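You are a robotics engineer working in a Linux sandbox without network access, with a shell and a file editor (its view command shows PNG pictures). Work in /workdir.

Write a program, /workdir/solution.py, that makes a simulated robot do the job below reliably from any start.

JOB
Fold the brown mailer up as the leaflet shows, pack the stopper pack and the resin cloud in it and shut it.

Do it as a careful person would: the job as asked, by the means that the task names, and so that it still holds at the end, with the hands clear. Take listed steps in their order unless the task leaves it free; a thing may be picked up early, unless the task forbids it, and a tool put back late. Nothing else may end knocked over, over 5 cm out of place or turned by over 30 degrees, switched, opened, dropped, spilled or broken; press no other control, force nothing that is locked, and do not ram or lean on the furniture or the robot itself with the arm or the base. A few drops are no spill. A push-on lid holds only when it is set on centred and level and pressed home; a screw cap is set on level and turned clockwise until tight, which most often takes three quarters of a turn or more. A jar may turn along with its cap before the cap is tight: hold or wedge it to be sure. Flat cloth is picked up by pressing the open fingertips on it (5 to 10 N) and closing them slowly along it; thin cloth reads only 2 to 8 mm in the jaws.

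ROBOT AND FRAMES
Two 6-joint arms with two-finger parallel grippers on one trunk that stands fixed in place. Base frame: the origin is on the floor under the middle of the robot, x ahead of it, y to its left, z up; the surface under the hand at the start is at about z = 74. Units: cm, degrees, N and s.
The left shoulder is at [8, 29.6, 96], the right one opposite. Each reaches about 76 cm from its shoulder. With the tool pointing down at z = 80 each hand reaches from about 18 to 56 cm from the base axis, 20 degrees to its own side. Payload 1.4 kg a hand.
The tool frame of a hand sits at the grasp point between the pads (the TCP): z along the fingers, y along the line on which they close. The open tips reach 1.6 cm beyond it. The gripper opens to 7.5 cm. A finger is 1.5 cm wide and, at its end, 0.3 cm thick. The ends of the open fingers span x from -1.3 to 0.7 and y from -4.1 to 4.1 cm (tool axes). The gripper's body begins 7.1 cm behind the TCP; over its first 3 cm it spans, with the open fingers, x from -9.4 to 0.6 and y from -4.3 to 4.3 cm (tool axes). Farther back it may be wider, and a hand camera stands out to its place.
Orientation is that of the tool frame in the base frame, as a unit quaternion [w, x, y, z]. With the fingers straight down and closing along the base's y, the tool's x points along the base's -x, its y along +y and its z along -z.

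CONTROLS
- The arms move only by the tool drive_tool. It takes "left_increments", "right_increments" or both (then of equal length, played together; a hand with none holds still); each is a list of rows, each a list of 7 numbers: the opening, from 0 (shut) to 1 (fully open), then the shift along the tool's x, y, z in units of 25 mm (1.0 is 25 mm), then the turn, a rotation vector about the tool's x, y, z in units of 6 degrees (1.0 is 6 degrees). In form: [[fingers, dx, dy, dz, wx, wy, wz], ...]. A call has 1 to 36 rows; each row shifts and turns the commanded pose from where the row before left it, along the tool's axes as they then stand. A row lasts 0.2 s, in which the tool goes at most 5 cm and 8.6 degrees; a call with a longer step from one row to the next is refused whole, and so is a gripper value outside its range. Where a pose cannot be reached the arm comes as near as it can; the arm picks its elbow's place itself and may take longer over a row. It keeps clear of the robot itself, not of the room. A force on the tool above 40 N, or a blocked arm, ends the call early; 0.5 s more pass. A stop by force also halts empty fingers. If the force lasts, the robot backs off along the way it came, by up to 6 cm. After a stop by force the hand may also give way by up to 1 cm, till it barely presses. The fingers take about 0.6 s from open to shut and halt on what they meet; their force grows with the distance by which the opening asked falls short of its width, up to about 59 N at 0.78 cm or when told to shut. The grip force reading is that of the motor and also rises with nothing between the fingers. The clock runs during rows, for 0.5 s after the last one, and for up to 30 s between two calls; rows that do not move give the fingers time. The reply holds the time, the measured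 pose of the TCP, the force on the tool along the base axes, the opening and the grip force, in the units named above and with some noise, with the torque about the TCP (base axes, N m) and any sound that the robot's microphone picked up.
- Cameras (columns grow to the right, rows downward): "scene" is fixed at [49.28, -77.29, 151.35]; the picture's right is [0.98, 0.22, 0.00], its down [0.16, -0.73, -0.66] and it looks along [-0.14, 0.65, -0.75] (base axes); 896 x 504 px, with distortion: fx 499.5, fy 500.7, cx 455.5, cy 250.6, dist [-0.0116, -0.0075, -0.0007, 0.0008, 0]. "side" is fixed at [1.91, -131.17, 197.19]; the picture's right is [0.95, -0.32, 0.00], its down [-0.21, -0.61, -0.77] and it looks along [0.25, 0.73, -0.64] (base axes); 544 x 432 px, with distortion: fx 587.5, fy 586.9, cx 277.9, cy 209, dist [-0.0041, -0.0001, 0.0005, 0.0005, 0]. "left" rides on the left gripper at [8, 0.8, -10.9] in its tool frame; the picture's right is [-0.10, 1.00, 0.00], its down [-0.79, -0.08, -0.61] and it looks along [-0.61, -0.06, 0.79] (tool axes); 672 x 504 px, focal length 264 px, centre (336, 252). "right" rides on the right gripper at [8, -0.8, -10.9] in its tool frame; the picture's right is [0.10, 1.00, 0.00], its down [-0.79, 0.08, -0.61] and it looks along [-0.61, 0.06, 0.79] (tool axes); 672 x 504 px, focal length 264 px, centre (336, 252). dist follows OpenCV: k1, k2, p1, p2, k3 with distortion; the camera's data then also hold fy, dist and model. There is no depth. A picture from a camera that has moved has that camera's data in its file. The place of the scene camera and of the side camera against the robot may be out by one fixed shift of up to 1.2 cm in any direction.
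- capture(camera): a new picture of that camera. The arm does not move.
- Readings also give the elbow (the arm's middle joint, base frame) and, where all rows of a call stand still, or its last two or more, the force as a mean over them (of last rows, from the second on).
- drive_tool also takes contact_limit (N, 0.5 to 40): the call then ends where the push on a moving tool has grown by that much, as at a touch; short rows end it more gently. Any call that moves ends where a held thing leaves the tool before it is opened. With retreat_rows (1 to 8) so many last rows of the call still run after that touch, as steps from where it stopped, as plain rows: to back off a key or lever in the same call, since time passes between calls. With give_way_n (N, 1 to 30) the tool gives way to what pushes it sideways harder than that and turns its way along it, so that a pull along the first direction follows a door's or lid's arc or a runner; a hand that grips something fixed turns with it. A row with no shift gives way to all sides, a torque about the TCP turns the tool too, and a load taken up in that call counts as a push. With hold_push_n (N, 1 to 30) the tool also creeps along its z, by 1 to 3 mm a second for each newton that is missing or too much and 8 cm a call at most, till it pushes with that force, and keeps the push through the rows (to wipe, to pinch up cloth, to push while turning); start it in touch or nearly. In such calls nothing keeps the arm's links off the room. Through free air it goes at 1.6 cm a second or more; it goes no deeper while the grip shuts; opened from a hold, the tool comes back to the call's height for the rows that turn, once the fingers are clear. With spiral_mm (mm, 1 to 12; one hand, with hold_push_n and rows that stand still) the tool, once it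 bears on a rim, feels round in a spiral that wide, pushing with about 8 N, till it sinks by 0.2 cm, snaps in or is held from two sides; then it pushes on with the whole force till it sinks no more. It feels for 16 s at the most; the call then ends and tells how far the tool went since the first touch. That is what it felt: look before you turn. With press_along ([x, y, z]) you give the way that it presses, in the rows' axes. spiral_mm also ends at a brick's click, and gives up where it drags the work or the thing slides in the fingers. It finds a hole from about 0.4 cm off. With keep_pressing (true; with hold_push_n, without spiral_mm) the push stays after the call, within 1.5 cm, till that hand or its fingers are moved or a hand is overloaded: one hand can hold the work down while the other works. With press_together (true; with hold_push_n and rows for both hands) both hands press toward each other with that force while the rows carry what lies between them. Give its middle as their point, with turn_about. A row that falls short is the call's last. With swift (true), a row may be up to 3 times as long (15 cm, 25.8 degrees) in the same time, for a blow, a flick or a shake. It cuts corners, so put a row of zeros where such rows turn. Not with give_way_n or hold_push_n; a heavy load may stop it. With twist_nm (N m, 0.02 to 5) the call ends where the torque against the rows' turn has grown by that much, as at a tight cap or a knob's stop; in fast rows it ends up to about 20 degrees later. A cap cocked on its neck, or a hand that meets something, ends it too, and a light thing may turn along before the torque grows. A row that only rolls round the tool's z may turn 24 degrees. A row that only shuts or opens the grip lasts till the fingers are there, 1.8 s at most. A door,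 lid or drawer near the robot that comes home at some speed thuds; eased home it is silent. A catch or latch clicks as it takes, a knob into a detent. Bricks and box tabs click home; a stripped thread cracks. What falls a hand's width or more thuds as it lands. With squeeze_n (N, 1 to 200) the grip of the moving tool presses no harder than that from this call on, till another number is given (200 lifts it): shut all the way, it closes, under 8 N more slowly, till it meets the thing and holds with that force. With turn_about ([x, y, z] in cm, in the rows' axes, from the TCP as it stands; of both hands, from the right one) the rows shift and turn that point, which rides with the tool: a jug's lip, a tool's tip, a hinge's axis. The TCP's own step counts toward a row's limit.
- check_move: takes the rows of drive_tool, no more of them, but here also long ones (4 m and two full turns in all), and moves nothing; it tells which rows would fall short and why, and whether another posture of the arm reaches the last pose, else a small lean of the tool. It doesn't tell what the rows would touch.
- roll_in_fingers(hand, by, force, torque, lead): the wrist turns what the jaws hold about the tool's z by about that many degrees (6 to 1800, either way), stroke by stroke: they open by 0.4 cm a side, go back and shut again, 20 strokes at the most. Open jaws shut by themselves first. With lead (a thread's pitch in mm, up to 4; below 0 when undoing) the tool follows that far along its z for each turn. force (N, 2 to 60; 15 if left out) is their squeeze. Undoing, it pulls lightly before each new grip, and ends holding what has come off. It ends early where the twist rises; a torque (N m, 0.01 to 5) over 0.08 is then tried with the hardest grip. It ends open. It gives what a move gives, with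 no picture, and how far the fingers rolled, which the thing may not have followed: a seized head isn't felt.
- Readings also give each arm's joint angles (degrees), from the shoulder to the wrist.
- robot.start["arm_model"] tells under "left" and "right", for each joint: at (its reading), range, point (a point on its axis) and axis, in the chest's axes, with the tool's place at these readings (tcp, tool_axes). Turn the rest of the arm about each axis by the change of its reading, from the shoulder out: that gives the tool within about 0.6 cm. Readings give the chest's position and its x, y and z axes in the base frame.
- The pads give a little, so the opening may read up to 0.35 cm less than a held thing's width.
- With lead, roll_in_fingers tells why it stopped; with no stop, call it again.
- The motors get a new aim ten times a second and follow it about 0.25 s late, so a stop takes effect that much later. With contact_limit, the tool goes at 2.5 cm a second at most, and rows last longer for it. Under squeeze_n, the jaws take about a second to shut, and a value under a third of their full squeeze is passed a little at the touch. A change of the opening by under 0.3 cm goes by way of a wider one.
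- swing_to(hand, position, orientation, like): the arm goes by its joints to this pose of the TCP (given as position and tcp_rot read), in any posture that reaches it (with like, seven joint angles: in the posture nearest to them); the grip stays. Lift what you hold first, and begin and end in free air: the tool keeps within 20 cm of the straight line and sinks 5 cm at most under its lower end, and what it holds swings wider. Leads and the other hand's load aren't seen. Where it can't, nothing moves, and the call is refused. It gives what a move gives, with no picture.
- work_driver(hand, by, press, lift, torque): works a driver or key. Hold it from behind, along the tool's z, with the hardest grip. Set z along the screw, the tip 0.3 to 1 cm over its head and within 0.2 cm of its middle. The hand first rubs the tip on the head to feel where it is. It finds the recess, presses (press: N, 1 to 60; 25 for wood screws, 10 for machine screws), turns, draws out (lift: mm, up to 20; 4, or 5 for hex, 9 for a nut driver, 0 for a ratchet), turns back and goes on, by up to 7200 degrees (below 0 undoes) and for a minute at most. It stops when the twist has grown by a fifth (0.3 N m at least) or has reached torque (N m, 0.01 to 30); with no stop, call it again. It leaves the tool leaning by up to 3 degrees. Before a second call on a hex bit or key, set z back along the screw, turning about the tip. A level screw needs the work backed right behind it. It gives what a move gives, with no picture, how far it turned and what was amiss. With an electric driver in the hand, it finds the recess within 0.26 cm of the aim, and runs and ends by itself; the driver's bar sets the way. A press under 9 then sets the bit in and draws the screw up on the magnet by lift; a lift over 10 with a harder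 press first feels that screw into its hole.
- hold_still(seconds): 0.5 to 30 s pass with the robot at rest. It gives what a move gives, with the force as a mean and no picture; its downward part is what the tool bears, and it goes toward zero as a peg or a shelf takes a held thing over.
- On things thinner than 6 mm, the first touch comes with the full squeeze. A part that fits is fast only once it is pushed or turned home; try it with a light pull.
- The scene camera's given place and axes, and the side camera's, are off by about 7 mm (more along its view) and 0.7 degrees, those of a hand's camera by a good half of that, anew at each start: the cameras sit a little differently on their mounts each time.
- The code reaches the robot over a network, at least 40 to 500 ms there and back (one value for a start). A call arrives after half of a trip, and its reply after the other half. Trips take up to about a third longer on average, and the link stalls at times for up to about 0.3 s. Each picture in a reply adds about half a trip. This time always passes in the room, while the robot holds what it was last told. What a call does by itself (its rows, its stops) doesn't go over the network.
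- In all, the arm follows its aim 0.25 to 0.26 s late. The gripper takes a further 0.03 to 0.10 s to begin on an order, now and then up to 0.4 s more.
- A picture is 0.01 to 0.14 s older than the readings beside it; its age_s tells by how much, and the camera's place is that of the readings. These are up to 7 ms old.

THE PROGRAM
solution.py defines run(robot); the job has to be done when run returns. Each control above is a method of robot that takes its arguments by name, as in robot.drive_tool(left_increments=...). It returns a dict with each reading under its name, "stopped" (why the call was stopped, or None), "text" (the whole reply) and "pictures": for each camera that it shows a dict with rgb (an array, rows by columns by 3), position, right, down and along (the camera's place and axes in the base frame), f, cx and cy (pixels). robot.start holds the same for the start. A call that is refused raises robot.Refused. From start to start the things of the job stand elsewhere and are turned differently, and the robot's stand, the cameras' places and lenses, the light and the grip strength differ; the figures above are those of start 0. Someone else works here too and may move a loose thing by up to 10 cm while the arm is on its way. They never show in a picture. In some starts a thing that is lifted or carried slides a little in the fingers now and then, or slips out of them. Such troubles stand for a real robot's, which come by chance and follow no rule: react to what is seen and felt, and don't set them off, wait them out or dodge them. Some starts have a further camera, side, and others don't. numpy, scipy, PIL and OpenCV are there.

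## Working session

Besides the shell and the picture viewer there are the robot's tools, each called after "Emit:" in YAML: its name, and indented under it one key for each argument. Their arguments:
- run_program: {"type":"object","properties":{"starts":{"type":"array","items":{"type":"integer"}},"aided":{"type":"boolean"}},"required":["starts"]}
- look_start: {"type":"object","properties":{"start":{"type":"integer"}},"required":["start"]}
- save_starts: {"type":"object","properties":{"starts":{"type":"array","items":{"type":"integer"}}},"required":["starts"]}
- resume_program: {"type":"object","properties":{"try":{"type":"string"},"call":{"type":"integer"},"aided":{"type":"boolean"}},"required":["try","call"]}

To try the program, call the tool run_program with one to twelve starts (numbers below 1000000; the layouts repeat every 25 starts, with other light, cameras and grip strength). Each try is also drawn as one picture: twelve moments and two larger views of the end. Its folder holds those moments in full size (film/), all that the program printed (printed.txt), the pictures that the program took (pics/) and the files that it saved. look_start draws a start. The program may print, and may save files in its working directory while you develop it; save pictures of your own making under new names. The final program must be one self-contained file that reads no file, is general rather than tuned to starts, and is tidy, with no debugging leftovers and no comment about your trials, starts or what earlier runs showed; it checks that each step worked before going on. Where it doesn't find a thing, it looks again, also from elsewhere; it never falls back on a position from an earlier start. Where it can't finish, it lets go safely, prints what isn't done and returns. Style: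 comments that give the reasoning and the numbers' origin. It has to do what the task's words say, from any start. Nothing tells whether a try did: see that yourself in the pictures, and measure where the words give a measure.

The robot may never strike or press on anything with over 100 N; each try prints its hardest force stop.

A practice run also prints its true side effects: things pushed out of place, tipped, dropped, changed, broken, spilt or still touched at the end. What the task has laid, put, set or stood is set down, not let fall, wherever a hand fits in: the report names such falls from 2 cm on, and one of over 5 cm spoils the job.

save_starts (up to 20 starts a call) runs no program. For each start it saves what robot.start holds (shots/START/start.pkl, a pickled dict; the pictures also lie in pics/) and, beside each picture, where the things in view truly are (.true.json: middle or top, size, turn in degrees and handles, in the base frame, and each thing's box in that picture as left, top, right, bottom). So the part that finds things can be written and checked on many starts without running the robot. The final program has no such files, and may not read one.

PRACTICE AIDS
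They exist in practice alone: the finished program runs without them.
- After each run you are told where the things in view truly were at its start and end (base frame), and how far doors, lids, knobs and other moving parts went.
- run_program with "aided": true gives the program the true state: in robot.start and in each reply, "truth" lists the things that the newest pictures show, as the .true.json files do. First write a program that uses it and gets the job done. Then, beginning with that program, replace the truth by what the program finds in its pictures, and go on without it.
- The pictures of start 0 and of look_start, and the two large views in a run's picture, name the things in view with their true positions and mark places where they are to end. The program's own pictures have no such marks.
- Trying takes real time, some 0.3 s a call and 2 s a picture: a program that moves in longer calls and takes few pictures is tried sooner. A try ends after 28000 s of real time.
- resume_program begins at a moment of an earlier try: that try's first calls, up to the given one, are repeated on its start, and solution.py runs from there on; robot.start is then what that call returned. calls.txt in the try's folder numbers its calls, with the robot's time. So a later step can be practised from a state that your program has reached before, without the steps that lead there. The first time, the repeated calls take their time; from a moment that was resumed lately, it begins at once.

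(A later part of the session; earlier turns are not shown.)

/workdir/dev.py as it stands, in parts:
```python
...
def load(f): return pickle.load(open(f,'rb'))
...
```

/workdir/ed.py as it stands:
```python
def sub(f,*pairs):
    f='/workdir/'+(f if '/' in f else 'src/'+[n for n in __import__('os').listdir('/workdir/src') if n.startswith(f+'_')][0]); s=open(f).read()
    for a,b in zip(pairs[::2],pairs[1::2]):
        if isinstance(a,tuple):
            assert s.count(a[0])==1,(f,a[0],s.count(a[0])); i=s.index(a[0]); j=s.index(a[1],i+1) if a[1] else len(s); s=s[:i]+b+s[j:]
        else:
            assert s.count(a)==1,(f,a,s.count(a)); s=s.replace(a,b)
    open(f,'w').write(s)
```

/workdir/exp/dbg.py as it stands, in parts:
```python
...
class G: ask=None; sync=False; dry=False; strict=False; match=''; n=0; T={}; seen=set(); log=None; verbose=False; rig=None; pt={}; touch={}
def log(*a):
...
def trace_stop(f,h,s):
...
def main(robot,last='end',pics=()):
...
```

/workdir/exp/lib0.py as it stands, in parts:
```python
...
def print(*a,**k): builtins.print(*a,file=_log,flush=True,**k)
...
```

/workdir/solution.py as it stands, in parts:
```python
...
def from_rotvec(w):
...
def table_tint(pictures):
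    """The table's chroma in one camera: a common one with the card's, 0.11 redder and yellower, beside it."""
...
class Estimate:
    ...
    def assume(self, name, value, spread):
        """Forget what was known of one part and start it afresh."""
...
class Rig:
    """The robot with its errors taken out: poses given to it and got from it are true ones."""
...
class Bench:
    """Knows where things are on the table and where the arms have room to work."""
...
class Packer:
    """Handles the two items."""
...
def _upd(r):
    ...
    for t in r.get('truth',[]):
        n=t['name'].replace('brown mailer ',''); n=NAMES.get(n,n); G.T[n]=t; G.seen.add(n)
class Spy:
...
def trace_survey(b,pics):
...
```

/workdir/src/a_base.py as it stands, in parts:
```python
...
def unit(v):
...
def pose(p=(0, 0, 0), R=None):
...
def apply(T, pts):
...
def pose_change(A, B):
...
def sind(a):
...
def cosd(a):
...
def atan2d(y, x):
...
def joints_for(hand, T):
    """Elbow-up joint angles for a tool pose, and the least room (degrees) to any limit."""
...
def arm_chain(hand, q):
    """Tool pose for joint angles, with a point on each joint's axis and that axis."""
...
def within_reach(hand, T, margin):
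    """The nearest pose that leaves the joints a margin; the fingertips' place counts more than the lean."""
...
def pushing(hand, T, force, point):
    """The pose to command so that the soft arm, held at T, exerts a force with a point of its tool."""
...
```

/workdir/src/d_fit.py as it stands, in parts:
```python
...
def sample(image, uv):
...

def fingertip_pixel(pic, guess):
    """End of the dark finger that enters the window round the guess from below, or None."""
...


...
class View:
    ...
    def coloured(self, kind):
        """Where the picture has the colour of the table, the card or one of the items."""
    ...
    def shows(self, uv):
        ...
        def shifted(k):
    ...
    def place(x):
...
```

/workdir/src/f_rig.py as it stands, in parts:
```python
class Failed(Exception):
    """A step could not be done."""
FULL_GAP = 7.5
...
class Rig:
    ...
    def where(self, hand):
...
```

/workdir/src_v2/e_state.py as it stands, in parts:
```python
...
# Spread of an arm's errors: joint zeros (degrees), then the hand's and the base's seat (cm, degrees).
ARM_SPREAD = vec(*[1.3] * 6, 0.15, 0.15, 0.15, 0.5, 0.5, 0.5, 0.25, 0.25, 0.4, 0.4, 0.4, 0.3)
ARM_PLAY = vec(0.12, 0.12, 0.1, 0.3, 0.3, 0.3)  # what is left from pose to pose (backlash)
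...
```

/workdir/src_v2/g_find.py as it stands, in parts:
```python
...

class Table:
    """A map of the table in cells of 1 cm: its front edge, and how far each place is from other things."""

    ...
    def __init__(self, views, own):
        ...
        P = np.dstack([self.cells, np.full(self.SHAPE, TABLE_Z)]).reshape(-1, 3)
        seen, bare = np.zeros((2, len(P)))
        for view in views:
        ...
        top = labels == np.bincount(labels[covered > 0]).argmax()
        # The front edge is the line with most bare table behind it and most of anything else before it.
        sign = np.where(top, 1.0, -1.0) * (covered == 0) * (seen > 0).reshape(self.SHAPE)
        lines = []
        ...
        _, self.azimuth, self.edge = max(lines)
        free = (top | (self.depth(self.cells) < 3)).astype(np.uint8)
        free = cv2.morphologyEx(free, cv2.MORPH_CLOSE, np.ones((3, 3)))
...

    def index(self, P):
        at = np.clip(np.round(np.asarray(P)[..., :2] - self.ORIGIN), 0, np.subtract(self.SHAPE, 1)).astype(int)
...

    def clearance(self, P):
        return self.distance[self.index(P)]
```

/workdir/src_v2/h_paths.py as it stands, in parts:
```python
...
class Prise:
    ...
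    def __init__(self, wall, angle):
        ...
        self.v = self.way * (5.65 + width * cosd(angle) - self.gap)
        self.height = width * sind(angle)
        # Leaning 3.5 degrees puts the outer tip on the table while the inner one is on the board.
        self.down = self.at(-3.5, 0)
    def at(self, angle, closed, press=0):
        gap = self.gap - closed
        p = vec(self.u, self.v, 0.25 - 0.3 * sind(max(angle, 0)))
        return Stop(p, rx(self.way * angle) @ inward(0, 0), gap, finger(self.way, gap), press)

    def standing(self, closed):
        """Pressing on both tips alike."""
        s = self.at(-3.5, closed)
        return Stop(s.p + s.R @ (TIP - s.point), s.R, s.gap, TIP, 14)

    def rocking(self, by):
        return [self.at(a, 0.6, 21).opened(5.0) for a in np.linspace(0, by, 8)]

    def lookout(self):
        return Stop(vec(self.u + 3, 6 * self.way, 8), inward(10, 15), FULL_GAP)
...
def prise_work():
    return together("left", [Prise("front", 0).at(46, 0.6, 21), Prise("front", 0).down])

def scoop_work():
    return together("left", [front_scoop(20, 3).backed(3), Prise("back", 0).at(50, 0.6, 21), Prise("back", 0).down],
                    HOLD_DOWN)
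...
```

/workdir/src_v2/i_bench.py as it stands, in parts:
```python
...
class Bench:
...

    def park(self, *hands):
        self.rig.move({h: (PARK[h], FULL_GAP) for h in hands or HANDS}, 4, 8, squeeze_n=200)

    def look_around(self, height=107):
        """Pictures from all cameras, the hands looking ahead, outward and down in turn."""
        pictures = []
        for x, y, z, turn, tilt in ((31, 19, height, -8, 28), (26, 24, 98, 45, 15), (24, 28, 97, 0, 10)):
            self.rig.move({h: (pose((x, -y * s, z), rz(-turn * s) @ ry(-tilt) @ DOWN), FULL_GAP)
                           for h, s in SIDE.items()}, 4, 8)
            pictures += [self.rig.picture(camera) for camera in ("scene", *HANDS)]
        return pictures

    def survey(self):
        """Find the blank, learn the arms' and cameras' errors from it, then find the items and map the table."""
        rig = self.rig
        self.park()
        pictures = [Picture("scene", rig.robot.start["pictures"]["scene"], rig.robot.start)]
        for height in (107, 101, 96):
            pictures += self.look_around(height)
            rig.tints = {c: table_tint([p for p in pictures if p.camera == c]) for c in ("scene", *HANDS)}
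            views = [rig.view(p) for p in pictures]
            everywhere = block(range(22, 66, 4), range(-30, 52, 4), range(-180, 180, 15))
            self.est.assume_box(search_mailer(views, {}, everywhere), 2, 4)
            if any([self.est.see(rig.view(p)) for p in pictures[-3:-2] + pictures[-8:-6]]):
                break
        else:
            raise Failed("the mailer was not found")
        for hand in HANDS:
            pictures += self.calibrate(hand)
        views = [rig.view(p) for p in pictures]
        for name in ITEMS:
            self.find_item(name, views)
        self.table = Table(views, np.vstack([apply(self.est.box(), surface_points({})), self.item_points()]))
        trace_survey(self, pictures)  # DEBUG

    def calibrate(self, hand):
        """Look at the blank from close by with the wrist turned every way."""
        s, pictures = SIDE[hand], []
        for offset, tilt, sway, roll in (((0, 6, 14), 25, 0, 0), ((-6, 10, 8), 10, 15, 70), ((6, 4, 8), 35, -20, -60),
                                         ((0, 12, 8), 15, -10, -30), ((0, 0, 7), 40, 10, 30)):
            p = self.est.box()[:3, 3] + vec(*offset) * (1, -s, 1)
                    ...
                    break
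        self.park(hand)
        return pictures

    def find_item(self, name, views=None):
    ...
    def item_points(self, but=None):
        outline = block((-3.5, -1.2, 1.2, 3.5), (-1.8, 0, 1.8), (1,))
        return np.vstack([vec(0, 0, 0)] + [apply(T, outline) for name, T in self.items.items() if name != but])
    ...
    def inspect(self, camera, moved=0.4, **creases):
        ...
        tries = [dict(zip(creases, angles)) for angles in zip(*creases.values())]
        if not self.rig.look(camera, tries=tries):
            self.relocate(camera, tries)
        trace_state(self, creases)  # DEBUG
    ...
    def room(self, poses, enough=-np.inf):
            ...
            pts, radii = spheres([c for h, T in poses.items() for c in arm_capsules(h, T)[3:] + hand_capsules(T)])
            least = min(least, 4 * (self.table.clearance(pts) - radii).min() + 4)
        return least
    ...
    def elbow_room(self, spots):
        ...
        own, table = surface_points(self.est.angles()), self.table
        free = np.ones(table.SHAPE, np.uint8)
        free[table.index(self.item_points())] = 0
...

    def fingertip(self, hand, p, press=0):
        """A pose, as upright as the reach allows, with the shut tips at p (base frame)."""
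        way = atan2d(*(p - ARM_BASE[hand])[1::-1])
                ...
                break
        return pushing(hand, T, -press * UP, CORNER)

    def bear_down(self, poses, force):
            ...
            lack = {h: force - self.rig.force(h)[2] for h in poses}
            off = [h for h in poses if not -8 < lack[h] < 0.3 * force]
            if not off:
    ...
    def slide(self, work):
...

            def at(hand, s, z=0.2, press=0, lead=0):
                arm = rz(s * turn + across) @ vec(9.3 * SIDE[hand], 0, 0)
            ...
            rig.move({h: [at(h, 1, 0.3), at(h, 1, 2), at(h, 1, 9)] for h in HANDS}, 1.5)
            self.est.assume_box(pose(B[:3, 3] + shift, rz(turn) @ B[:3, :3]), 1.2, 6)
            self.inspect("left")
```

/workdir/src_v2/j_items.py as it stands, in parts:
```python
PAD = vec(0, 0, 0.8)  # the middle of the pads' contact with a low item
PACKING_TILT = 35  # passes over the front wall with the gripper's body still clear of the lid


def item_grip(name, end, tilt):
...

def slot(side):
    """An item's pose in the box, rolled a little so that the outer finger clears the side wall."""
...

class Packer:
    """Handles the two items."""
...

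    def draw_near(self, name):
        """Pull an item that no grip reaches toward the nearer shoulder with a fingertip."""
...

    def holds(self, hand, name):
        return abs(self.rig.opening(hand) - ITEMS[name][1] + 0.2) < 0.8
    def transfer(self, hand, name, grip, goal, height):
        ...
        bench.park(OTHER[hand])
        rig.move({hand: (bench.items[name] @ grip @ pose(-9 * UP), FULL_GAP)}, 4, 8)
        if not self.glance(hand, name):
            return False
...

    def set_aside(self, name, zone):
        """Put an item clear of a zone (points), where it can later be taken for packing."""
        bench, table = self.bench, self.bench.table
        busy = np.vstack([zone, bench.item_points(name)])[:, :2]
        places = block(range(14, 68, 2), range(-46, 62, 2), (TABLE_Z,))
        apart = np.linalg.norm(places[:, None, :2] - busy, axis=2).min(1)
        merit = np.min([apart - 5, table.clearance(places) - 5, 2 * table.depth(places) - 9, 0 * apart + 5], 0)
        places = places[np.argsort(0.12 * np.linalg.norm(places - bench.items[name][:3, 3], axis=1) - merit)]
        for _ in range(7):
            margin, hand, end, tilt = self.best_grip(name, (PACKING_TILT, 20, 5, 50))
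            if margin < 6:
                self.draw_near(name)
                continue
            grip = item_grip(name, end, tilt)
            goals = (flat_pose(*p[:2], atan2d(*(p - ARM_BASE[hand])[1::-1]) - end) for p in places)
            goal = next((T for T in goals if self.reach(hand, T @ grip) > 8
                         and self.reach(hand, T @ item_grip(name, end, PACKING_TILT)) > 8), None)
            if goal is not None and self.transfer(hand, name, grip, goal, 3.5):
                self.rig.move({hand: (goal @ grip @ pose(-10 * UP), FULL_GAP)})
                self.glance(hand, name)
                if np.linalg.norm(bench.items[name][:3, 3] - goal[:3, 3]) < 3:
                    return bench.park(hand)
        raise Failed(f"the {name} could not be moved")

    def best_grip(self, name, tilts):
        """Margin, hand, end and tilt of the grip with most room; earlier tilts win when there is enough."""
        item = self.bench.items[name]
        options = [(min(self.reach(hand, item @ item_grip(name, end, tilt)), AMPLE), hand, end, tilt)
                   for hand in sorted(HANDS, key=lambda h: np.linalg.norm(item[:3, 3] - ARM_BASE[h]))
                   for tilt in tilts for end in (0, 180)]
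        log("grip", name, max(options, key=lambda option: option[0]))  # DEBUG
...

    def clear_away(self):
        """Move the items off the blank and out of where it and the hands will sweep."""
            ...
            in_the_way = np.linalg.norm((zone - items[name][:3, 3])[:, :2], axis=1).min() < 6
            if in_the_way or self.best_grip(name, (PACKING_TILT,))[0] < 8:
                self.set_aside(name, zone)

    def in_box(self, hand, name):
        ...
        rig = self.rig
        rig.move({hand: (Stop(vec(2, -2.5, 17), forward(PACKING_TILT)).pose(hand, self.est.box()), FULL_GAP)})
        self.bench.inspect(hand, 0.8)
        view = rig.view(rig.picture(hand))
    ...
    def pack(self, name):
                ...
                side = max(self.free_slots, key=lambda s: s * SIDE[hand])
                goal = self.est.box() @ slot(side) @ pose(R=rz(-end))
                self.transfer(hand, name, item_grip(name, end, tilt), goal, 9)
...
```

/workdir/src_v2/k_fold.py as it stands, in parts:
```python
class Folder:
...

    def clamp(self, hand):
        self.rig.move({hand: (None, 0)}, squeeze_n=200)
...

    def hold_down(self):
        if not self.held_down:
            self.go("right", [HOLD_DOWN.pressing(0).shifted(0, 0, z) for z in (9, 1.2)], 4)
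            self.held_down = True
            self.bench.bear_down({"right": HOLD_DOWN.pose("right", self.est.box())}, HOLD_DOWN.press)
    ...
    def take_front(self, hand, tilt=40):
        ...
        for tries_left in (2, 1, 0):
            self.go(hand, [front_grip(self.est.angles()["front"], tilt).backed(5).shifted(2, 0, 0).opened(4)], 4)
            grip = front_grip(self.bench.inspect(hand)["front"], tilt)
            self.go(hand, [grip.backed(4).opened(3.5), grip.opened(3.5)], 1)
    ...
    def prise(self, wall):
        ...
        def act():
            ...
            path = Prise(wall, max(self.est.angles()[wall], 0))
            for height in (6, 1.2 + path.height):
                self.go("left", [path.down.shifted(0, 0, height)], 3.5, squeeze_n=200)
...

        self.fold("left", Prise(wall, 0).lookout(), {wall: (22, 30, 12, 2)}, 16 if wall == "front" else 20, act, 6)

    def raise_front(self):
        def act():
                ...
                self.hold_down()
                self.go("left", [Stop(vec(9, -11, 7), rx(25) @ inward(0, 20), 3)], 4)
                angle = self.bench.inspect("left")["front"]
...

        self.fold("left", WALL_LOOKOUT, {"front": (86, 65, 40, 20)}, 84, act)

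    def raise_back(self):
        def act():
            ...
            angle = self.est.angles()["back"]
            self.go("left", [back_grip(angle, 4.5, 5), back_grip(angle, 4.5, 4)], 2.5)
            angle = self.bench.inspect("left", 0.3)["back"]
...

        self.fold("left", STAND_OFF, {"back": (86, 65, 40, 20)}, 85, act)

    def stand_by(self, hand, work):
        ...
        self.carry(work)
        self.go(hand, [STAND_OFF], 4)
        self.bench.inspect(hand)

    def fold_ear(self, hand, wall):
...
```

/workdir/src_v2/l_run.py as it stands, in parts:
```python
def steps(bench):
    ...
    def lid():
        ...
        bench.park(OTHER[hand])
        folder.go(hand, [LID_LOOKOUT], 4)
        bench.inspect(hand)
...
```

```bash
cd /workdir && python3 - <<'E'
from ed import sub
sub('g',('        seen, bare = np.zeros((2, len(P)))','        # The front edge is the line'),'''        seen, bare, clean = np.zeros((3, *self.SHAPE))
        for view in views:
            uv = view.pic.project(P)
            shown = view.shows(uv).reshape(self.SHAPE)
            other = shown & (sample(view.coloured("table").astype(np.float32), uv) < 0.5).reshape(self.SHAPE)
            seen += shown
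            bare += shown & ~other
            # Views disagree by a cell or so; thin things are widened first, lest they average out.
            clean += shown & ~widened(other, 3)
        covered = np.zeros(self.SHAPE, bool)
        covered[self.index(own)] = True
        covered = widened(covered, 5)
        bare = cv2.medianBlur((bare > 0.4 * seen).astype(np.uint8), 3)
        labels = cv2.connectedComponents(bare | covered, connectivity=4)[1]
        top = labels == np.bincount(labels[covered]).argmax()
''','sign = np.where(top, 1.0, -1.0) * (covered == 0) * (seen > 0).reshape(self.SHAPE)','sign = np.where(top, 1.0, -1.0) * ~covered * (seen > 0)',
('        free = (top | (self.depth','    def index'),'''        judged = (seen > 0) & (self.depth(self.cells) > 3) & ~widened(covered, 5)
        # Whatever is over 9 cm across is taken to be tall: walls, the leaflet's stand.
        self.to_tall = signed_distance(widened(~widened(top | ~judged, 9), 9))
        self.to_any = signed_distance(cv2.medianBlur((judged & ~(top & (clean > 0.4 * seen))).astype(np.uint8), 3) > 0)

''',('''
    def clearance(self, P):''',None),'',
'''class Table:''','''def widened(mask, size):
    return cv2.dilate(mask.astype(np.uint8), np.ones((size, size))) > 0


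def signed_distance(mask):
    """Cells to the nearest marked one, below zero within the marked ones."""
    outside, within = (cv2.distanceTransform(m.astype(np.uint8), cv2.DIST_L2, 5) for m in (~mask, mask))
    return np.minimum(outside, 99) - within


class Table:''')
sub('i',('    def park(self','    def look_around'),'''    def park(self, *hands):
        for hand in hands or HANDS:
            if np.abs(pose_change(self.rig.where(hand), PARK[hand])).max() > 4:
                self.travel(hand, PARK[hand])

    def leeway(self, hand, T, gap, things):
        """How near an arm comes to the table, to points on it, to anything tall and to the robot itself."""
        pieces, local = gripper_pieces(gap), apply(inv(T), things)
        pts, radii = spheres(arm_capsules(hand, T)[2:])
        return min(*(np.linalg.norm(local - np.clip(local, P.min(0), P.max(0)), axis=1).min() for P in pieces),
                   apply(T, np.vstack(pieces))[:, 2].min() - TABLE_Z,
                   (np.min([np.linalg.norm(pts[:, None] - things, axis=2).min(1), pts[:, 2] - TABLE_Z,
                            self.table.to_tall[self.table.index(pts)] + 1], 0) - radii).min(),
                   self_clearance({hand: T, OTHER[hand]: self.rig.where(OTHER[hand])}))

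    def route(self, hand, goal, gap):
        """A way through free air: straight in the joints, with the ends backed out and raised as needed."""
        def exits(T):
            raised = [pose(z * UP) @ T @ pose(-back * UP) for back, z in ((4, 2), (0, 7), (5, 12), (3, 22))]
            return [joints_for(hand, P)[0] for P in [T] + [within_reach(hand, P, 6) for P in raised]]

        things = np.vstack([apply(self.est.box(), surface_points(self.est.angles())), self.item_points()])
        starts, ends, best = exits(self.rig.aim(hand)), exits(goal), (np.inf, None)
        for i, k in sorted(np.ndindex(len(starts), len(ends)), key=sum):
            corners, path, cost = [starts[0], starts[i], ends[k], ends[0]], [], 0.3 * (i + k)
            for leg, (a, b) in enumerate(zip(corners, corners[1:])):
                # About 3 cm apart: a degree moves the tips by 0.8 cm in the first joints, 0.1 in the last.
                n = int(np.ceil(np.abs((b - a) * (0.8, 0.8, 0.7, 0.4, 0.3, 0.2)).max() / 3))
                for s in np.linspace(0, 1, n + 1)[1:]:
                    if cost < best[0]:
                        path.append((arm_chain(hand, a + s * (b - a))[0], np.interp(leg + s, (1, 2), (self.rig.gap[hand], gap))))
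                        cost += max(0, 2.5 - self.leeway(hand, *path[-1], things)) ** 3
            best = min(best, (cost, path), key=lambda option: option[0])
        if best[0] > 12: log("   route", hand, round(best[0]), len(best[1]))  # DEBUG
        return best[1] + [(goal, gap)]

    def travel(self, hand, goal, gap=FULL_GAP):
        """Take an empty hand to a pose in free air, or as near as it reaches."""
        goal = within_reach(hand, goal, 4)
        try:
            self.rig.move({hand: self.route(hand, goal, gap)}, 4.5, 8.4, squeeze_n=200)
        except Failed:
            self.rig.back_off(hand)
            self.rig.move({hand: self.route(hand, goal, gap)}, 3, 8.4, squeeze_n=200)
        self.rig.regain(hand)

''','''        self.park()
        pictures = [Picture(''','''        rig.move({h: (PARK[h], FULL_GAP) for h in HANDS}, 4, 8)
        pictures = [Picture(''','''                    break
        self.park(hand)
''','''                    break
        self.rig.move({hand: PARK[hand]}, 4, 8)
''','''(self.table.clearance(pts) - radii)''','''(self.table.to_tall[self.table.index(pts)] - radii)''',
'''        outline = block((-3.5, -1.2, 1.2, 3.5), (-1.8, 0, 1.8), (1,))''','''        outline = block((-3.7, -1.2, 1.2, 3.7), (-2, 0, 2), (1.8,))''',
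('''        free = np.ones(table.SHAPE, np.uint8)''','    def fingertip'),'''        taken = np.zeros(table.SHAPE, bool)
        taken[table.index(self.item_points())] = True
        return np.minimum(table.to_any + 1, signed_distance(taken) + 2)[table.index(placed(spots, own))].min(1)

''','''    def fingertip(self, hand, p, press=0):
        """A pose, as upright as the reach allows, with the shut tips at p (base frame)."""''','''    def fingertip(self, hand, p, press=0, drag=(0, 0, 0)):
        """A pose, as upright as the reach allows, with the shut tips at p (base frame).

        drag is the way in which they pull what they press on, whose friction on the table is 0.4."""''',
'return pushing(hand, T, -press * UP, CORNER)','return pushing(hand, T, press * (0.4 * np.asarray(drag) - UP), CORNER)',
('            def at(hand, s, z=0.2','            self.est.assume_box(pose(B[:3, 3] + shift'),'''            def place(hand, s):
                return B[:3, 3] + s * shift + rz(s * turn + across) @ vec(9.3 * SIDE[hand], 0, 0)

            def at(hand, s, z, press=0, moving=False):
                way = (place(hand, s + 0.05) - place(hand, s - 0.05)) * 10
                return self.fingertip(hand, place(hand, s) + z * UP, press, moving * way / max(np.linalg.norm(way), 1))

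            for hand in HANDS:
                self.travel(hand, at(hand, 0, 9), 0)
            self.inspect("right")
            if np.linalg.norm(self.est.box()[:3, 3] - B[:3, 3]) > 1:
                continue
            rig.move({h: at(h, 0, 1.2) for h in HANDS})
            drop = self.bear_down({h: at(h, 0, 0.2, 10) for h in HANDS}, 10)
            rig.move({h: [at(h, s, 0.2 - drop[h], 10, True) for s in np.linspace(0, 1, 7)] for h in HANDS}, 1.2, settle=2)
            rig.move({h: [at(h, 1, z) for z in (0.3, 2, 9)] for h in HANDS}, 1.5)
''','''        if not self.rig.look(camera, tries=tries):
''','''        G.ask = creases  # DEBUG
        if not self.rig.look(camera, tries=tries):
''','off = [h for h in poses if not -8 < lack[h] < 0.3 * force]','off = [h for h in poses if not -8 < lack[h] < 3]')
sub('h','''        self.height = width * sind(angle)
''','''        self.height, self.width = width * sind(angle), width
        self.closing = self.gap - width * cosd(angle) + 0.25  # brings the inner tip just up to the crease
''',('    def standing(self','    def lookout'),'''    def standing(self, closed):
        """Pressing on both tips alike."""
        s = self.at(-3.5, closed)
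        return Stop(s.p + s.R @ (TIP - s.point), s.R, s.gap, TIP, 17)

    def rocking(self, by):
        return [self.at(a, self.closing, 21).opened(self.width - 0.8) for a in np.linspace(0, by, 8)]

''','p = vec(self.u, self.v, 0.25','p = vec(self.u, self.v + 0.5 * self.way * closed, 0.25',
'[Prise("front", 0).at(46, 0.6, 21), Prise("front", 0).down]','[Prise("front", 0).at(42, 1.5), Prise("front", 0).down]',
'Prise("back", 0).at(50, 0.6, 21)','Prise("back", 0).at(50, 1.5, 21)')
sub('k',('    def clamp(','    def hold_down'),'''    def come(self, hand, stop):
        self.bench.travel(hand, stop.pose(hand, self.est.box()), stop.gap)
        trace_stop(self, hand, stop)  # DEBUG

    def clamp(self, hand):
        self.rig.move({hand: (None, 0)}, squeeze_n=200)
        if not self.has_card(hand):
            raise Failed("the jaws missed the card")

    def has_card(self, hand):
        return 0.08 < self.rig.opening(hand) < 0.8

    def furthest(self, hand, stop_at, angles):
        """The largest of the angles whose waypoint the arm reaches. A joint's stop may come 4 degrees early."""
        def reached(angle):
            stop, box = stop_at(angle), self.est.box()
            poses = stop.pressing(0).pose(hand, box), self.est.read_pose(hand, stop.pose(hand, box))
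            return all(joints_for(hand, T)[1] > 4 and self_clearance({hand: T}) > 0.3 for T in poses)

        return max(filter(reached, angles), default=angles[0])

    def fold(self, hand, lookout, likely, least, act, tries=4):
        """Work on a crease, the first of those whose likely angles are given, until it is seen to stay folded."""
        crease = next(iter(likely))
        for attempt in range(tries):
            log("== fold", crease, attempt)  # DEBUG
            try:
                act()
            except Failed as why:
                log("   failed:", why)  # DEBUG
                self.rig.back_off(hand)
            self.come(hand, lookout)
            if self.bench.inspect(hand, 0.8, **likely)[crease] >= least - attempt:
                return
        raise Failed(f"the crease '{crease}' does not stay folded")

''',('''        if not self.held_down:
''','''            self.held_down = True'''),'''        # A stop of either hand takes the push off this one.
        if self.held_down and "right" in self.rig.adrift:
            self.let_up()
        if not self.held_down:
            self.come("right", HOLD_DOWN.pressing(0).shifted(0, 0, 4))
            self.go("right", [HOLD_DOWN.pressing(0).shifted(0, 0, 1.2)])
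''','''            self.go(hand, [front_grip(self.est.angles()["front"], tilt).backed(5).shifted(2, 0, 0).opened(4)], 4)
''','''            self.come(hand, front_grip(self.est.angles()["front"], tilt).backed(5).shifted(2, 0, 0).opened(4))
''',('''            for height in (6, 1.2 + path.height):''','''        self.fold("left", Prise'''),'''            self.come("left", path.down.shifted(0, 0, 6))
            self.bench.inspect("left", 0.3)
            self.go("left", [path.down.shifted(0, 0, 1.2 + path.height)], 2.5)
            self.bench.inspect("left", 0.3)
            self.go("left", [path.down.shifted(0, 0, 0.8)], 0.6)
            drop = self.bench.bear_down({"left": path.standing(0).pose("left", self.est.box())}, 17)["left"]
            self.go("left", [path.standing(path.closing).shifted(0, 0, -drop)], settle=4, squeeze_n=25)
            if wall == "back":
                self.hold_down()
            by = self.furthest("left", lambda a: path.at(a, path.closing, 21), range(30, 56, 2))
            # Lifting the edge takes 4 N; a squeeze of 12 N holds it by friction without buckling the card.
            self.go("left", [s.shifted(0, 0, -drop) for s in path.rocking(by)], 2, 8, squeeze_n=12)
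            rig.wait(5)
            rest = 0.56 * (by - 10)
            free = path.at(rest, path.closing).opened(path.gap)._replace(point=path.down.point)
            self.go("left", [path.rocking(rest)[-1].pressing(15), *[free.pressing(15)] * 3,
                             free.shifted(0, 0, 0.35), free.shifted(3, 0, 1.8)], 0.6, 4)

''','''self.go("left", [Stop(vec(9, -11, 7), rx(25) @ inward(0, 20), 3)], 4)''','''self.come("left", Stop(vec(9, -11, 7), rx(25) @ inward(0, 20), 3))''',
'''self.go("left", [back_grip(angle, 4.5, 5), back_grip(angle, 4.5, 4)], 2.5)''','''self.come("left", back_grip(angle, 4.5, 4.5))''',
'''        self.go(hand, [STAND_OFF], 4)
        self.bench.inspect(hand)
''','''        self.come(hand, STAND_OFF)
        self.bench.inspect(hand)
''','{"back": (86, 65, 40, 20)}, 85, act)','{"back": (86, 65, 40, 20)}, 84, act)','{"front": (86, 65, 40, 20)}, 84, act)','{"front": (86, 65, 40, 20)}, 82, act)')
sub('l','folder.go(hand, [LID_LOOKOUT], 4)','folder.come(hand, LID_LOOKOUT)')
sub('j','''PACKING_TILT = 35  # passes over the front wall with the gripper's body still clear of the lid
''','''PACKING_TILT = 35  # passes over the front wall with the gripper's body still clear of the lid
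PACKING_GRIPS = (35, 29, 41, 23)  # an item taken at another tilt goes in slanting by the difference
''',('    def draw_near','    def holds'),'''    def places(self, name, zone):
        """Places for an item clear of a zone (points) and all else, the near and roomy ones first."""
        bench, table = self.bench, self.bench.table
        busy = np.vstack([zone, bench.item_points(name)])[:, :2]
        places = block(range(12, 68, 2), range(-46, 62, 2), (TABLE_Z,))
        apart = np.linalg.norm(places[:, None, :2] - busy, axis=2).min(1)
        safe = np.minimum(table.to_any[table.index(places)] - 4, 2 * table.depth(places) - 8)
        merit = np.min([apart - 5, safe, 0 * apart + 5], 0) - 0.12 * np.linalg.norm(places - bench.items[name][:3, 3], axis=1)
        return places[safe > 0][np.argsort(-merit[safe > 0])]

    def draw_near(self, name, zone):
        """With a fingertip, pull an item that no grip reaches toward a place where one does."""
        bench, rig = self.bench, self.rig

        def at(hand, shift, z, *push):
            return bench.fingertip(hand, bench.items[name][:3, 3] + shift + (ITEMS[name][2] + z) * UP, *push)

        start = bench.items[name][:3, 3]
        hand = max(HANDS, key=lambda h: bench.room({h: at(h, 0, 0)}) - np.linalg.norm(start - ARM_BASE[h]))
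        places = sorted(self.places(name, zone)[:300], key=lambda p: np.linalg.norm(p - start))
        goal = next((p for p in places if bench.room({hand: at(hand, p - start, 0)}) > 6
                     and self.best_grip(name, ALL_GRIPS, pose(p - start) @ bench.items[name])[0] > 12), None)
        if goal is None:
            raise Failed(f"the {name} lies out of reach")
        bench.park(OTHER[hand])
        bench.travel(hand, at(hand, 0, 3) @ pose(-9 * UP))
        if self.glance(hand, name):
            way = unit(goal - start)
            shift = way * min(np.linalg.norm(goal - start) + 2, 14)
            rig.move({hand: [(None, 0), at(hand, 0, 1.5)]})
            drop = bench.bear_down({hand: at(hand, 0, 0, 6)}, 6)[hand]
            rig.move({hand: [at(hand, s * shift, -drop, 6, way) for s in (0.3, 0.6, 1)] + [at(hand, shift, 6)]}, 1.2)
            bench.items[name] = pose(shift) @ bench.items[name]

''','''        rig.move({hand: (bench.items[name] @ grip @ pose(-9 * UP), FULL_GAP)}, 4, 8)
''','''        bench.travel(hand, pose(2 * UP) @ bench.items[name] @ grip @ pose(-8 * UP))
''',('    def set_aside','    def clear_away'),'''    def set_aside(self, name, zone):
        """Put an item clear of a zone (points), where it can later be taken for packing."""
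        bench = self.bench
        for _ in range(7):
            margin, hand, end, tilt = self.best_grip(name, ALL_GRIPS)
            log("grip", name, round(margin), hand, end, tilt)  # DEBUG
            if margin < 5:
                self.draw_near(name, zone)
                continue
            grip = item_grip(name, end, tilt)
            goals = (flat_pose(*p[:2], atan2d(*(p - ARM_BASE[hand])[1::-1]) - end + turn)
                     for p in self.places(name, zone) for turn in (0, -35, 35, -70, 70))
            goal = next((T for T in goals if self.reach(hand, T @ grip) > 8
                         and self.reach(hand, T @ item_grip(name, end, PACKING_GRIPS[1])) > 8), None)
            if goal is not None and self.transfer(hand, name, grip, goal, 3.5):
                self.rig.move({hand: (goal @ grip @ pose(-10 * UP), FULL_GAP)})
                self.glance(hand, name)
                if np.linalg.norm(bench.items[name][:3, 3] - goal[:3, 3]) < 3:
                    return bench.park(hand)
        raise Failed(f"the {name} could not be moved")

    def best_grip(self, name, tilts, item=None):
        """Margin, hand, end and tilt of the grip with most room; earlier tilts win when there is enough."""
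        item = self.bench.items[name] if item is None else item
        options = [(min(self.reach(hand, item @ item_grip(name, end, tilt)), 14), hand, end, tilt)
                   for hand in sorted(HANDS, key=lambda h: np.linalg.norm(item[:3, 3] - ARM_BASE[h]))
                   for tilt in tilts for end in (0, 180)]
        return max(options, key=lambda option: option[0])

''','''PACKING_GRIPS = (35, 29, 41, 23)  # an item taken at another tilt goes in slanting by the difference
''','''PACKING_GRIPS = (35, 29, 41, 23)  # an item taken at another tilt goes in slanting by the difference
ALL_GRIPS = PACKING_GRIPS + (12, 0, 48)
''','self.best_grip(name, (PACKING_TILT,))[0] < 8','self.best_grip(name, PACKING_GRIPS)[0] < 7',
'''        rig.move({hand: (Stop(vec(2, -2.5, 17), forward(PACKING_TILT)).pose(hand, self.est.box()), FULL_GAP)})
''','''        self.bench.travel(hand, Stop(vec(2, -2.5, 17), forward(PACKING_TILT)).pose(hand, self.est.box()))
''','''self.best_grip(name, (PACKING_TILT,))
''','''self.best_grip(name, PACKING_GRIPS)
            log("grip", name, round(margin), hand, end, tilt)  # DEBUG
''','''goal = self.est.box() @ slot(side) @ pose(R=rz(-end))''','''goal = self.est.box() @ slot(side, tilt - PACKING_TILT) @ pose(R=rz(-end))''',
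('def slot(side):','class Packer'),'''def slot(side, slant):
    """An item's pose in the box, rolled a little so that the outer finger clears the side wall."""
    return pose((3.3 * side, 0.4, BOARD + 0.4 + 4 * abs(sind(slant))), ry(-11 * side) @ rz(90) @ ry(slant))


''')
sub('e','ARM_SPREAD = vec(*[1.3] * 6,','ARM_SPREAD = vec(1.3, 1.3, 1.3, 2.0, 2.0, 2.0,')
E
cat > exp/e1.py <<'E'
def run(robot):
    G.sync=True; main(robot)
E
./mk exp/e1.py; cat dry | head -70
```

```text
#!/usr/bin/env python3
# kinematic dry run of solution.py: prints reach / clearance warnings only
import os,sys,pickle,numpy as np
os.chdir('/workdir/v'); ns={}; exec(compile(open('/workdir/solution.py').read(),'solution.py','exec'),ns); globals().update(ns)
class Fake:
    Refused=RuntimeError
    def __init__(s):
        d=pickle.loads(BLOB)[0]; s.T=dict(d['command']); s.g=dict(d['gap']); s.t=0; s.start=s.reply()
    def reply(s):
        r={'stopped':None,'text':os.environ.get('TXT','clock click'),'clock':s.t}
        for h in HANDS:
            x,y,z,w=Rotation.from_matrix(s.T[h][:3,:3]).as_quat()
            r.update({h+'_position':s.T[h][:3,3].copy(),h+'_tcp_rot':[w,x,y,z],h+'_force':[0,0,0],h+'_wrist_torque':[0,0,0],h+'_finger_gap':s.g[h],h+'_grip_force':0})
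        return r
    def drive_tool(s,**k):
        for h in HANDS:
            for row in k.get(h+'_increments',[]):
                row=np.array(row); s.g[h]=row[0]*7.5; s.T[h]=s.T[h]@pose(row[1:4]*2.5,from_rotvec(row[4:]*6))
        s.t+=.5+.2*max(len(k.get(h+'_increments',[])) for h in HANDS)
        return s.reply()
    def hold_still(s,seconds): return s.reply()
    def swing_to(s,hand,position,orientation):
        s.T[hand]=tool_pose({hand+'_position':position,hand+'_tcp_rot':orientation},hand); return s.reply()
Rig.look=lambda *a,**k:True; Rig.picture=lambda *a,**k:None
ns['log']=lambda *a: print(*a) if (str(a[0]).startswith('!!') or len(sys.argv)>1) else None
G.dry=True
f=Fake(); run(f); print('dry ok',round(f.t),'s',G.n,'calls')
```

```bash
cd /workdir && cat > dry <<'E'
#!/usr/bin/env python3
# kinematic dry run of solution.py on saved starts with perfect perception: dry start [v]
import os,sys,pickle,json,glob,time,numpy as np
n=sys.argv[1]; os.makedirs(f'/tmp/dry{n}',exist_ok=True); os.chdir(f'/tmp/dry{n}'); ns={}; exec(compile(open('/workdir/solution.py').read(),'solution.py','exec'),ns); ns['BLOB']=None; globals().update(ns)
st=pickle.load(open(f'/workdir/shots/{n}/start.pkl','rb')); TR={}
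for f in glob.glob(f'/workdir/shots/{n}/pics/*.true.json'):
    T=json.load(open(f)); TR.update({t['name']:t for t in (T if isinstance(T,list) else T['things'])})
class Fake:
    Refused=RuntimeError
    def __init__(s): s.T=dict(PARK); s.g=dict.fromkeys(HANDS,7.5); s.t=0; s.start=s.reply()
    def reply(s):
        r={'stopped':None,'text':'clock click','clock':s.t}
        for h in HANDS:
            x,y,z,w=Rotation.from_matrix(s.T[h][:3,:3]).as_quat()
            r.update({h+'_position':s.T[h][:3,3].copy(),h+'_tcp_rot':[w,x,y,z],h+'_force':[0,0,0],h+'_wrist_torque':[0,0,0],h+'_finger_gap':max(s.g[h],.25),h+'_grip_force':0})
        return r
    def drive_tool(s,**k):
        for h in HANDS:
            for row in k.get(h+'_increments',[]):
                row=np.array(row); s.g[h]=row[0]*7.5; s.T[h]=s.T[h]@pose(row[1:4]*2.5,from_rotvec(row[4:]*6))
        s.t+=.7+.2*max(len(k.get(h+'_increments',[])) for h in HANDS)
        return s.reply()
    def hold_still(s,seconds): s.t+=seconds; return s.reply()
def survey(b):
    P=[Picture(c,st['pictures'][c],st) for c in ('scene',*HANDS)]; b.rig.tints={p.camera:table_tint([p]) for p in P}
    fp=lambda k: flat_pose(*TR[k]['centre'][:2],TR[k]['yaw'])
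    b.est.assume_box(fp('brown mailer'),.1,.1); b.items={k:fp(k) for k in ITEMS}
    b.table=Table([b.rig.view(p) for p in P],np.vstack([apply(b.est.box(),surface_points({})),b.item_points()])); trace_survey(b,P)
def inspect(b,camera,moved=0,**creases):
    for k,a in creases.items(): b.est.assume(k,a[0],1)
    return b.est.angles()
Bench.survey=survey; Bench.inspect=inspect; Rig.picture=lambda *a,**k:None; Packer.glance=Packer.holds=lambda *a:True
Packer.in_box=lambda p,h,k,*a:np.linalg.norm((p.bench.items[k]-p.est.box())[:2,3])<5
def bd(b,poses,force): b.rig.move(poses); return dict.fromkeys(poses,0)
Bench.bear_down=bd
out=[]
def lg(*a):
    s=' '.join(map(str,a)).strip()
    if len(sys.argv)>2: print(s)
    elif s.startswith(('!!','route','FAILED','failed','grip')): out.append(s)
    elif s.startswith('spot'):
        if a[-2]<12: out.append(f'spot{a[3].astype(int)}:{a[-2]}')
    elif s.startswith('CHECK'): out.append('@'+a[1])
ns['log']=lg; G.dry=True; t=time.process_time()
f=Fake(); run(f); print(n,f'[{f.t:.0f}s cpu{time.process_time()-t:.0f}]',re.sub(r'(@\w+ )+(@\w+)',r'\2',re.sub(' +',' ',' '.join(k for i,k in enumerate(out) if not i or k!=out[i-1]))))
E
export OMP_NUM_THREADS=1 OPENBLAS_NUM_THREADS=1; echo 0 19 | xargs -n1 -P2 ./dry
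```

```text
Traceback (most recent call last):
  File "/workdir/./dry", line 45, in <module>
    f=Fake(); run(f); print(n,f'[{f.t:.0f}s cpu{time.process_time()-t:.0f}]',re.sub(r'(@\w+ )+(@\w+)',r'\2',re.sub(' +',' ',' '.join(k for i,k in enumerate(out) if not i or k!=out[i-1]))))
              ~~~^^^
  File "solution.py", line 2064, in run
    G.sync=True; main(robot)
                 ~~~~^^^^^^^
  File "solution.py", line 2058, in main
    try: f()
         ~^^
  File "/workdir/./dry", line 28, in survey
    b.table=Table([b.rig.view(p) for p in P],np.vstack([apply(b.est.box(),surface_points({})),b.item_points()])); trace_survey(b,P)
                                                                                                                  ~~~~~~~~~~~~^^^^^
  File "solution.py", line 2023, in trace_survey
    tb=b.table; im=np.dstack([np.clip(tb.distance*12+60,0,255)*(tb.distance>0)]*3).astype(np.uint8); im[abs(tb.depth(tb.cells))<.6]=(0,0,255)
                                      ^^^^^^^^^^^
AttributeError: 'Table' object has no attribute 'distance'
Traceback (most recent call last):
  File "/workdir/./dry", line 45, in <module>
    f=Fake(); run(f); print(n,f'[{f.t:.0f}s cpu{time.process_time()-t:.0f}]',re.sub(r'(@\w+ )+(@\w+)',r'\2',re.sub(' +',' ',' '.join(k for i,k in enumerate(out) if not i or k!=out[i-1]))))
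              ~~~^^^
  File "solution.py", line 2064, in run
    G.sync=True; main(robot)
                 ~~~~^^^^^^^
  File "solution.py", line 2058, in main
    try: f()
         ~^^
  File "/workdir/./dry", line 28, in survey
    b.table=Table([b.rig.view(p) for p in P],np.vstack([apply(b.est.box(),surface_points({})),b.item_points()])); trace_survey(b,P)
                                                                                                                  ~~~~~~~~~~~~^^^^^
  File "solution.py", line 2023, in trace_survey
    tb=b.table; im=np.dstack([np.clip(tb.distance*12+60,0,255)*(tb.distance>0)]*3).astype(np.uint8); im[abs(tb.depth(tb.cells))<.6]=(0,0,255)
                                      ^^^^^^^^^^^
AttributeError: 'Table' object has no attribute 'distance'
```

```bash
cd /workdir && python3 - <<'E'
from ed import sub
sub('exp/dbg.py',"im=np.dstack([np.clip(tb.distance*12+60,0,255)*(tb.distance>0)]*3).astype(np.uint8);","im=np.dstack([np.clip(tb.to_any*12+60,0,255)*(tb.to_any>0)]*3).astype(np.uint8); im[tb.to_tall<0]=(90,0,0);")
E
./mk exp/e1.py; export OMP_NUM_THREADS=1 OPENBLAS_NUM_THREADS=1; echo 0 19 | xargs -n1 -P2 ./dry 2>&1 | tail -20
```

```text
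19 [635s cpu18] @survey spot[ 46 18 -55]:11 grip stopper pack 1 left 180 48 grip stopper pack 14 left 180 35 @pf spot[ 46 18 -55]:11 @pb spot[ 46 18 -55]:11 @sideL grip stopper pack 14 left 180 35 grip resin cloud 14 left 180 35 !! close 150 -1.2 @pack spot[ 46 18 -70]:10 spot[ 46 18 -90]:10 @wings spot[ 40 16 -100]:-2 @end
0 [630s cpu21] @survey grip resin cloud 14 left 0 0 @sideL grip stopper pack 14 right 180 23 grip resin cloud 14 left 0 35 @pack spot[ 46 6 -85]:10 spot[ 46 6 -90]:10 @end
```

```bash
cd /workdir && export OMP_NUM_THREADS=1 OPENBLAS_NUM_THREADS=1; seq 1 24 | xargs -n1 -P2 timeout 200 ./dry 2>&1 | sed 's/stopper //g;s/resin //g;s/spot\[ /s[/g' | sort -n | cut -c1-520
```

```text
1 [636s cpu24] @survey s[38 2 -85]:11 grip pack 14 right 0 35 !! close 6 0.5 grip cloud 11 left 180 0 @sideL grip pack 14 right 0 35 grip cloud 14 left 180 35 @pack s[40 0 -90]:10 s[40 0 -100]:10 @end
2 [613s cpu17] @survey grip cloud 14 left 0 35 @sideL grip pack 14 right 180 35 grip cloud 14 left 0 29 @pack s[48 0 -85]:10 s[48 0 -90]:10 @end
3 [643s cpu18] @survey grip pack 14 left 0 35 grip cloud 6 left 180 0 @sideL grip pack 14 left 0 35 grip cloud 14 left 180 23 !! close 152 1.0 @pack s[50 10 -80]:10 s[50 10 -90]:10 @wings s[42 12 -105]:8 @end
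4 [641s cpu23] @survey s[46 0 -55]:11 grip pack 14 right 0 35 grip cloud 14 left 0 35 @sideL grip pack 14 right 0 35 grip cloud 14 left 0 35 @pack s[44 2 -80]:10 s[44 2 -90]:10 @end
5 [632s cpu22] @survey grip cloud 14 left 180 35 @sideL grip pack 14 right 0 35 grip cloud 14 left 180 29 @pack s[44 -2 -95]:10 s[44 -2 -100]:10 @end
6 [647s cpu22] @survey grip pack 14 right 180 35 grip cloud 14 left 180 35 @sideL grip pack 14 right 180 35 grip cloud 14 left 180 35 @pack s[48 10 -80]:10 s[48 10 -90]:10 @end
7 [635s cpu24] @survey grip cloud 14 left 0 29 @sideL grip pack 14 right 180 29 grip cloud 14 left 0 35 @pack s[46 6 -80]:10 s[46 6 -85]:10 @end
8 [655s cpu27] @survey grip pack 14 right 180 29 grip cloud 14 left 180 35 @sideL grip pack 14 right 180 35 grip cloud 14 left 180 35 @pack s[50 0 -85]:10 s[50 0 -95]:10 @end
9 [610s cpu20] @sideL grip pack 14 right 180 29 grip cloud 14 left 180 35 @pack s[48 2 -80]:10 s[48 2 -90]:10 @end
10 [637s cpu20] @survey grip pack 14 right 0 35 grip cloud 14 left 180 35 @sideL grip pack 14 right 0 29 grip cloud 14 left 180 29 @pack s[48 0 -80]:10 s[48 0 -90]:10 @end
11 [630s cpu15] @survey s[48 0 -35]:-5 s[48 -4 -60]:1 s[48 -8 -55]:6 s[44 -8 -75]:-4 s[48 -6 -65]:4 grip pack 14 right 0 23 @clear s[48 0 -35]:-5 @pf s[48 -6 -55]:1 @pb s[48 -6 -55]:1 s[46 -8 -55]:1 s[48 -8 -60]:6 @sideL grip pack 14 right 0 29 grip cloud 14 left 180 29 @pack s[52 -8 -85]:10 s[52 -8 -105]:10 @wings s[50 -8 -105]:11 @end
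12 [648s cpu22] @survey grip pack 14 right 0 35 grip cloud 14 left 180 35 @sideL grip pack 14 right 0 29 grip cloud 14 left 180 35 @pack s[48 8 -80]:10 s[48 8 -90]:10 @end
13 [667s cpu19] @survey grip pack 14 right 0 35 grip cloud -29 left 0 48 grip cloud 14 left 0 41 @sideL grip pack 14 right 0 35 grip cloud 14 left 0 35 @pack s[48 2 -80]:10 s[48 2 -90]:10 @end
14 [666s cpu22] @survey grip pack 14 right 0 23 grip cloud -4 left 0 48 grip cloud 14 left 0 35 @sideL grip pack 14 right 0 35 grip cloud 14 left 0 35 @pack s[48 0 -80]:10 s[48 0 -90]:10 @end
15 [604s cpu25] @sideL grip pack 14 right 0 35 grip cloud 14 left 0 41 @pack s[50 6 -85]:10 s[50 6 -90]:10 @end
16 [613s cpu23] @sideL grip pack 14 right 0 35 grip cloud 14 left 0 35 @pack s[48 12 -80]:10 s[48 12 -90]:10 @end
17 [643s cpu24] @survey grip pack 14 right 180 29 grip cloud 14 left 180 23 @sideL grip pack 10 right 180 41 !! close 150 1.3 grip cloud 14 left 180 23 @pack s[48 2 -90]:10 s[48 2 -95]:10 @end
18 [630s cpu19] @survey grip pack 14 right 0 35 @sideL grip pack 14 right 0 35 grip cloud 14 left 180 29 @pack s[48 0 -80]:10 s[48 0 -90]:10 @end
19 [635s cpu22] @survey s[46 18 -55]:11 grip pack 1 left 180 48 grip pack 14 left 180 35 @pf s[46 18 -55]:11 @pb s[46 18 -55]:11 @sideL grip pack 14 left 180 35 grip cloud 14 left 180 35 !! close 150 -1.2 @pack s[46 18 -70]:10 s[46 18 -90]:10 @wings s[40 16 -100]:-2 @end
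20 [648s cpu23] @survey grip pack 14 right 180 35 grip cloud 7 left 180 0 @clear !! close 27 -1.8 !! close 28 -1.8 !! close 29 -1.8 @pf s[46 6 -40]:11 @pb s[46 6 -40]:11 @sideL grip pack 14 right 180 35 grip cloud 14 left 180 23 !! close 160 0.8 @pack s[44 10 -80]:10 s[44 10 -85]:10 @end
21 [603s cpu25] @survey grip pack 14 right 0 35 @sideL grip pack 14 right 0 35 grip cloud 9 left 180 29 @pack s[46 4 -75]:10 s[46 4 -85]:10 @end
22 [600s cpu24] @survey grip cloud 14 left 180 35 @sideL grip pack 14 right 180 35 grip cloud 14 left 180 35 @pack s[46 4 -85]:10 s[46 4 -90]:10 @end
23 [644s cpu25] @survey grip pack 14 right 0 29 grip cloud 14 left 0 12 @sideL grip pack 14 right 0 35 grip cloud 14 left 0 29 @pack s[48 -2 -90]:10 s[48 -2 -100]:10 @end
24 [638s cpu19] @survey s[46 2 -55]:11 s[46 2 -50]:9 grip pack 14 left 180 35 @pf s[46 2 -55]:11 @sideL grip pack 14 left 180 35 grip cloud 14 left 0 23 !! close 147 1.0 @pack s[48 2 -75]:10 s[48 2 -90]:10 @end
```

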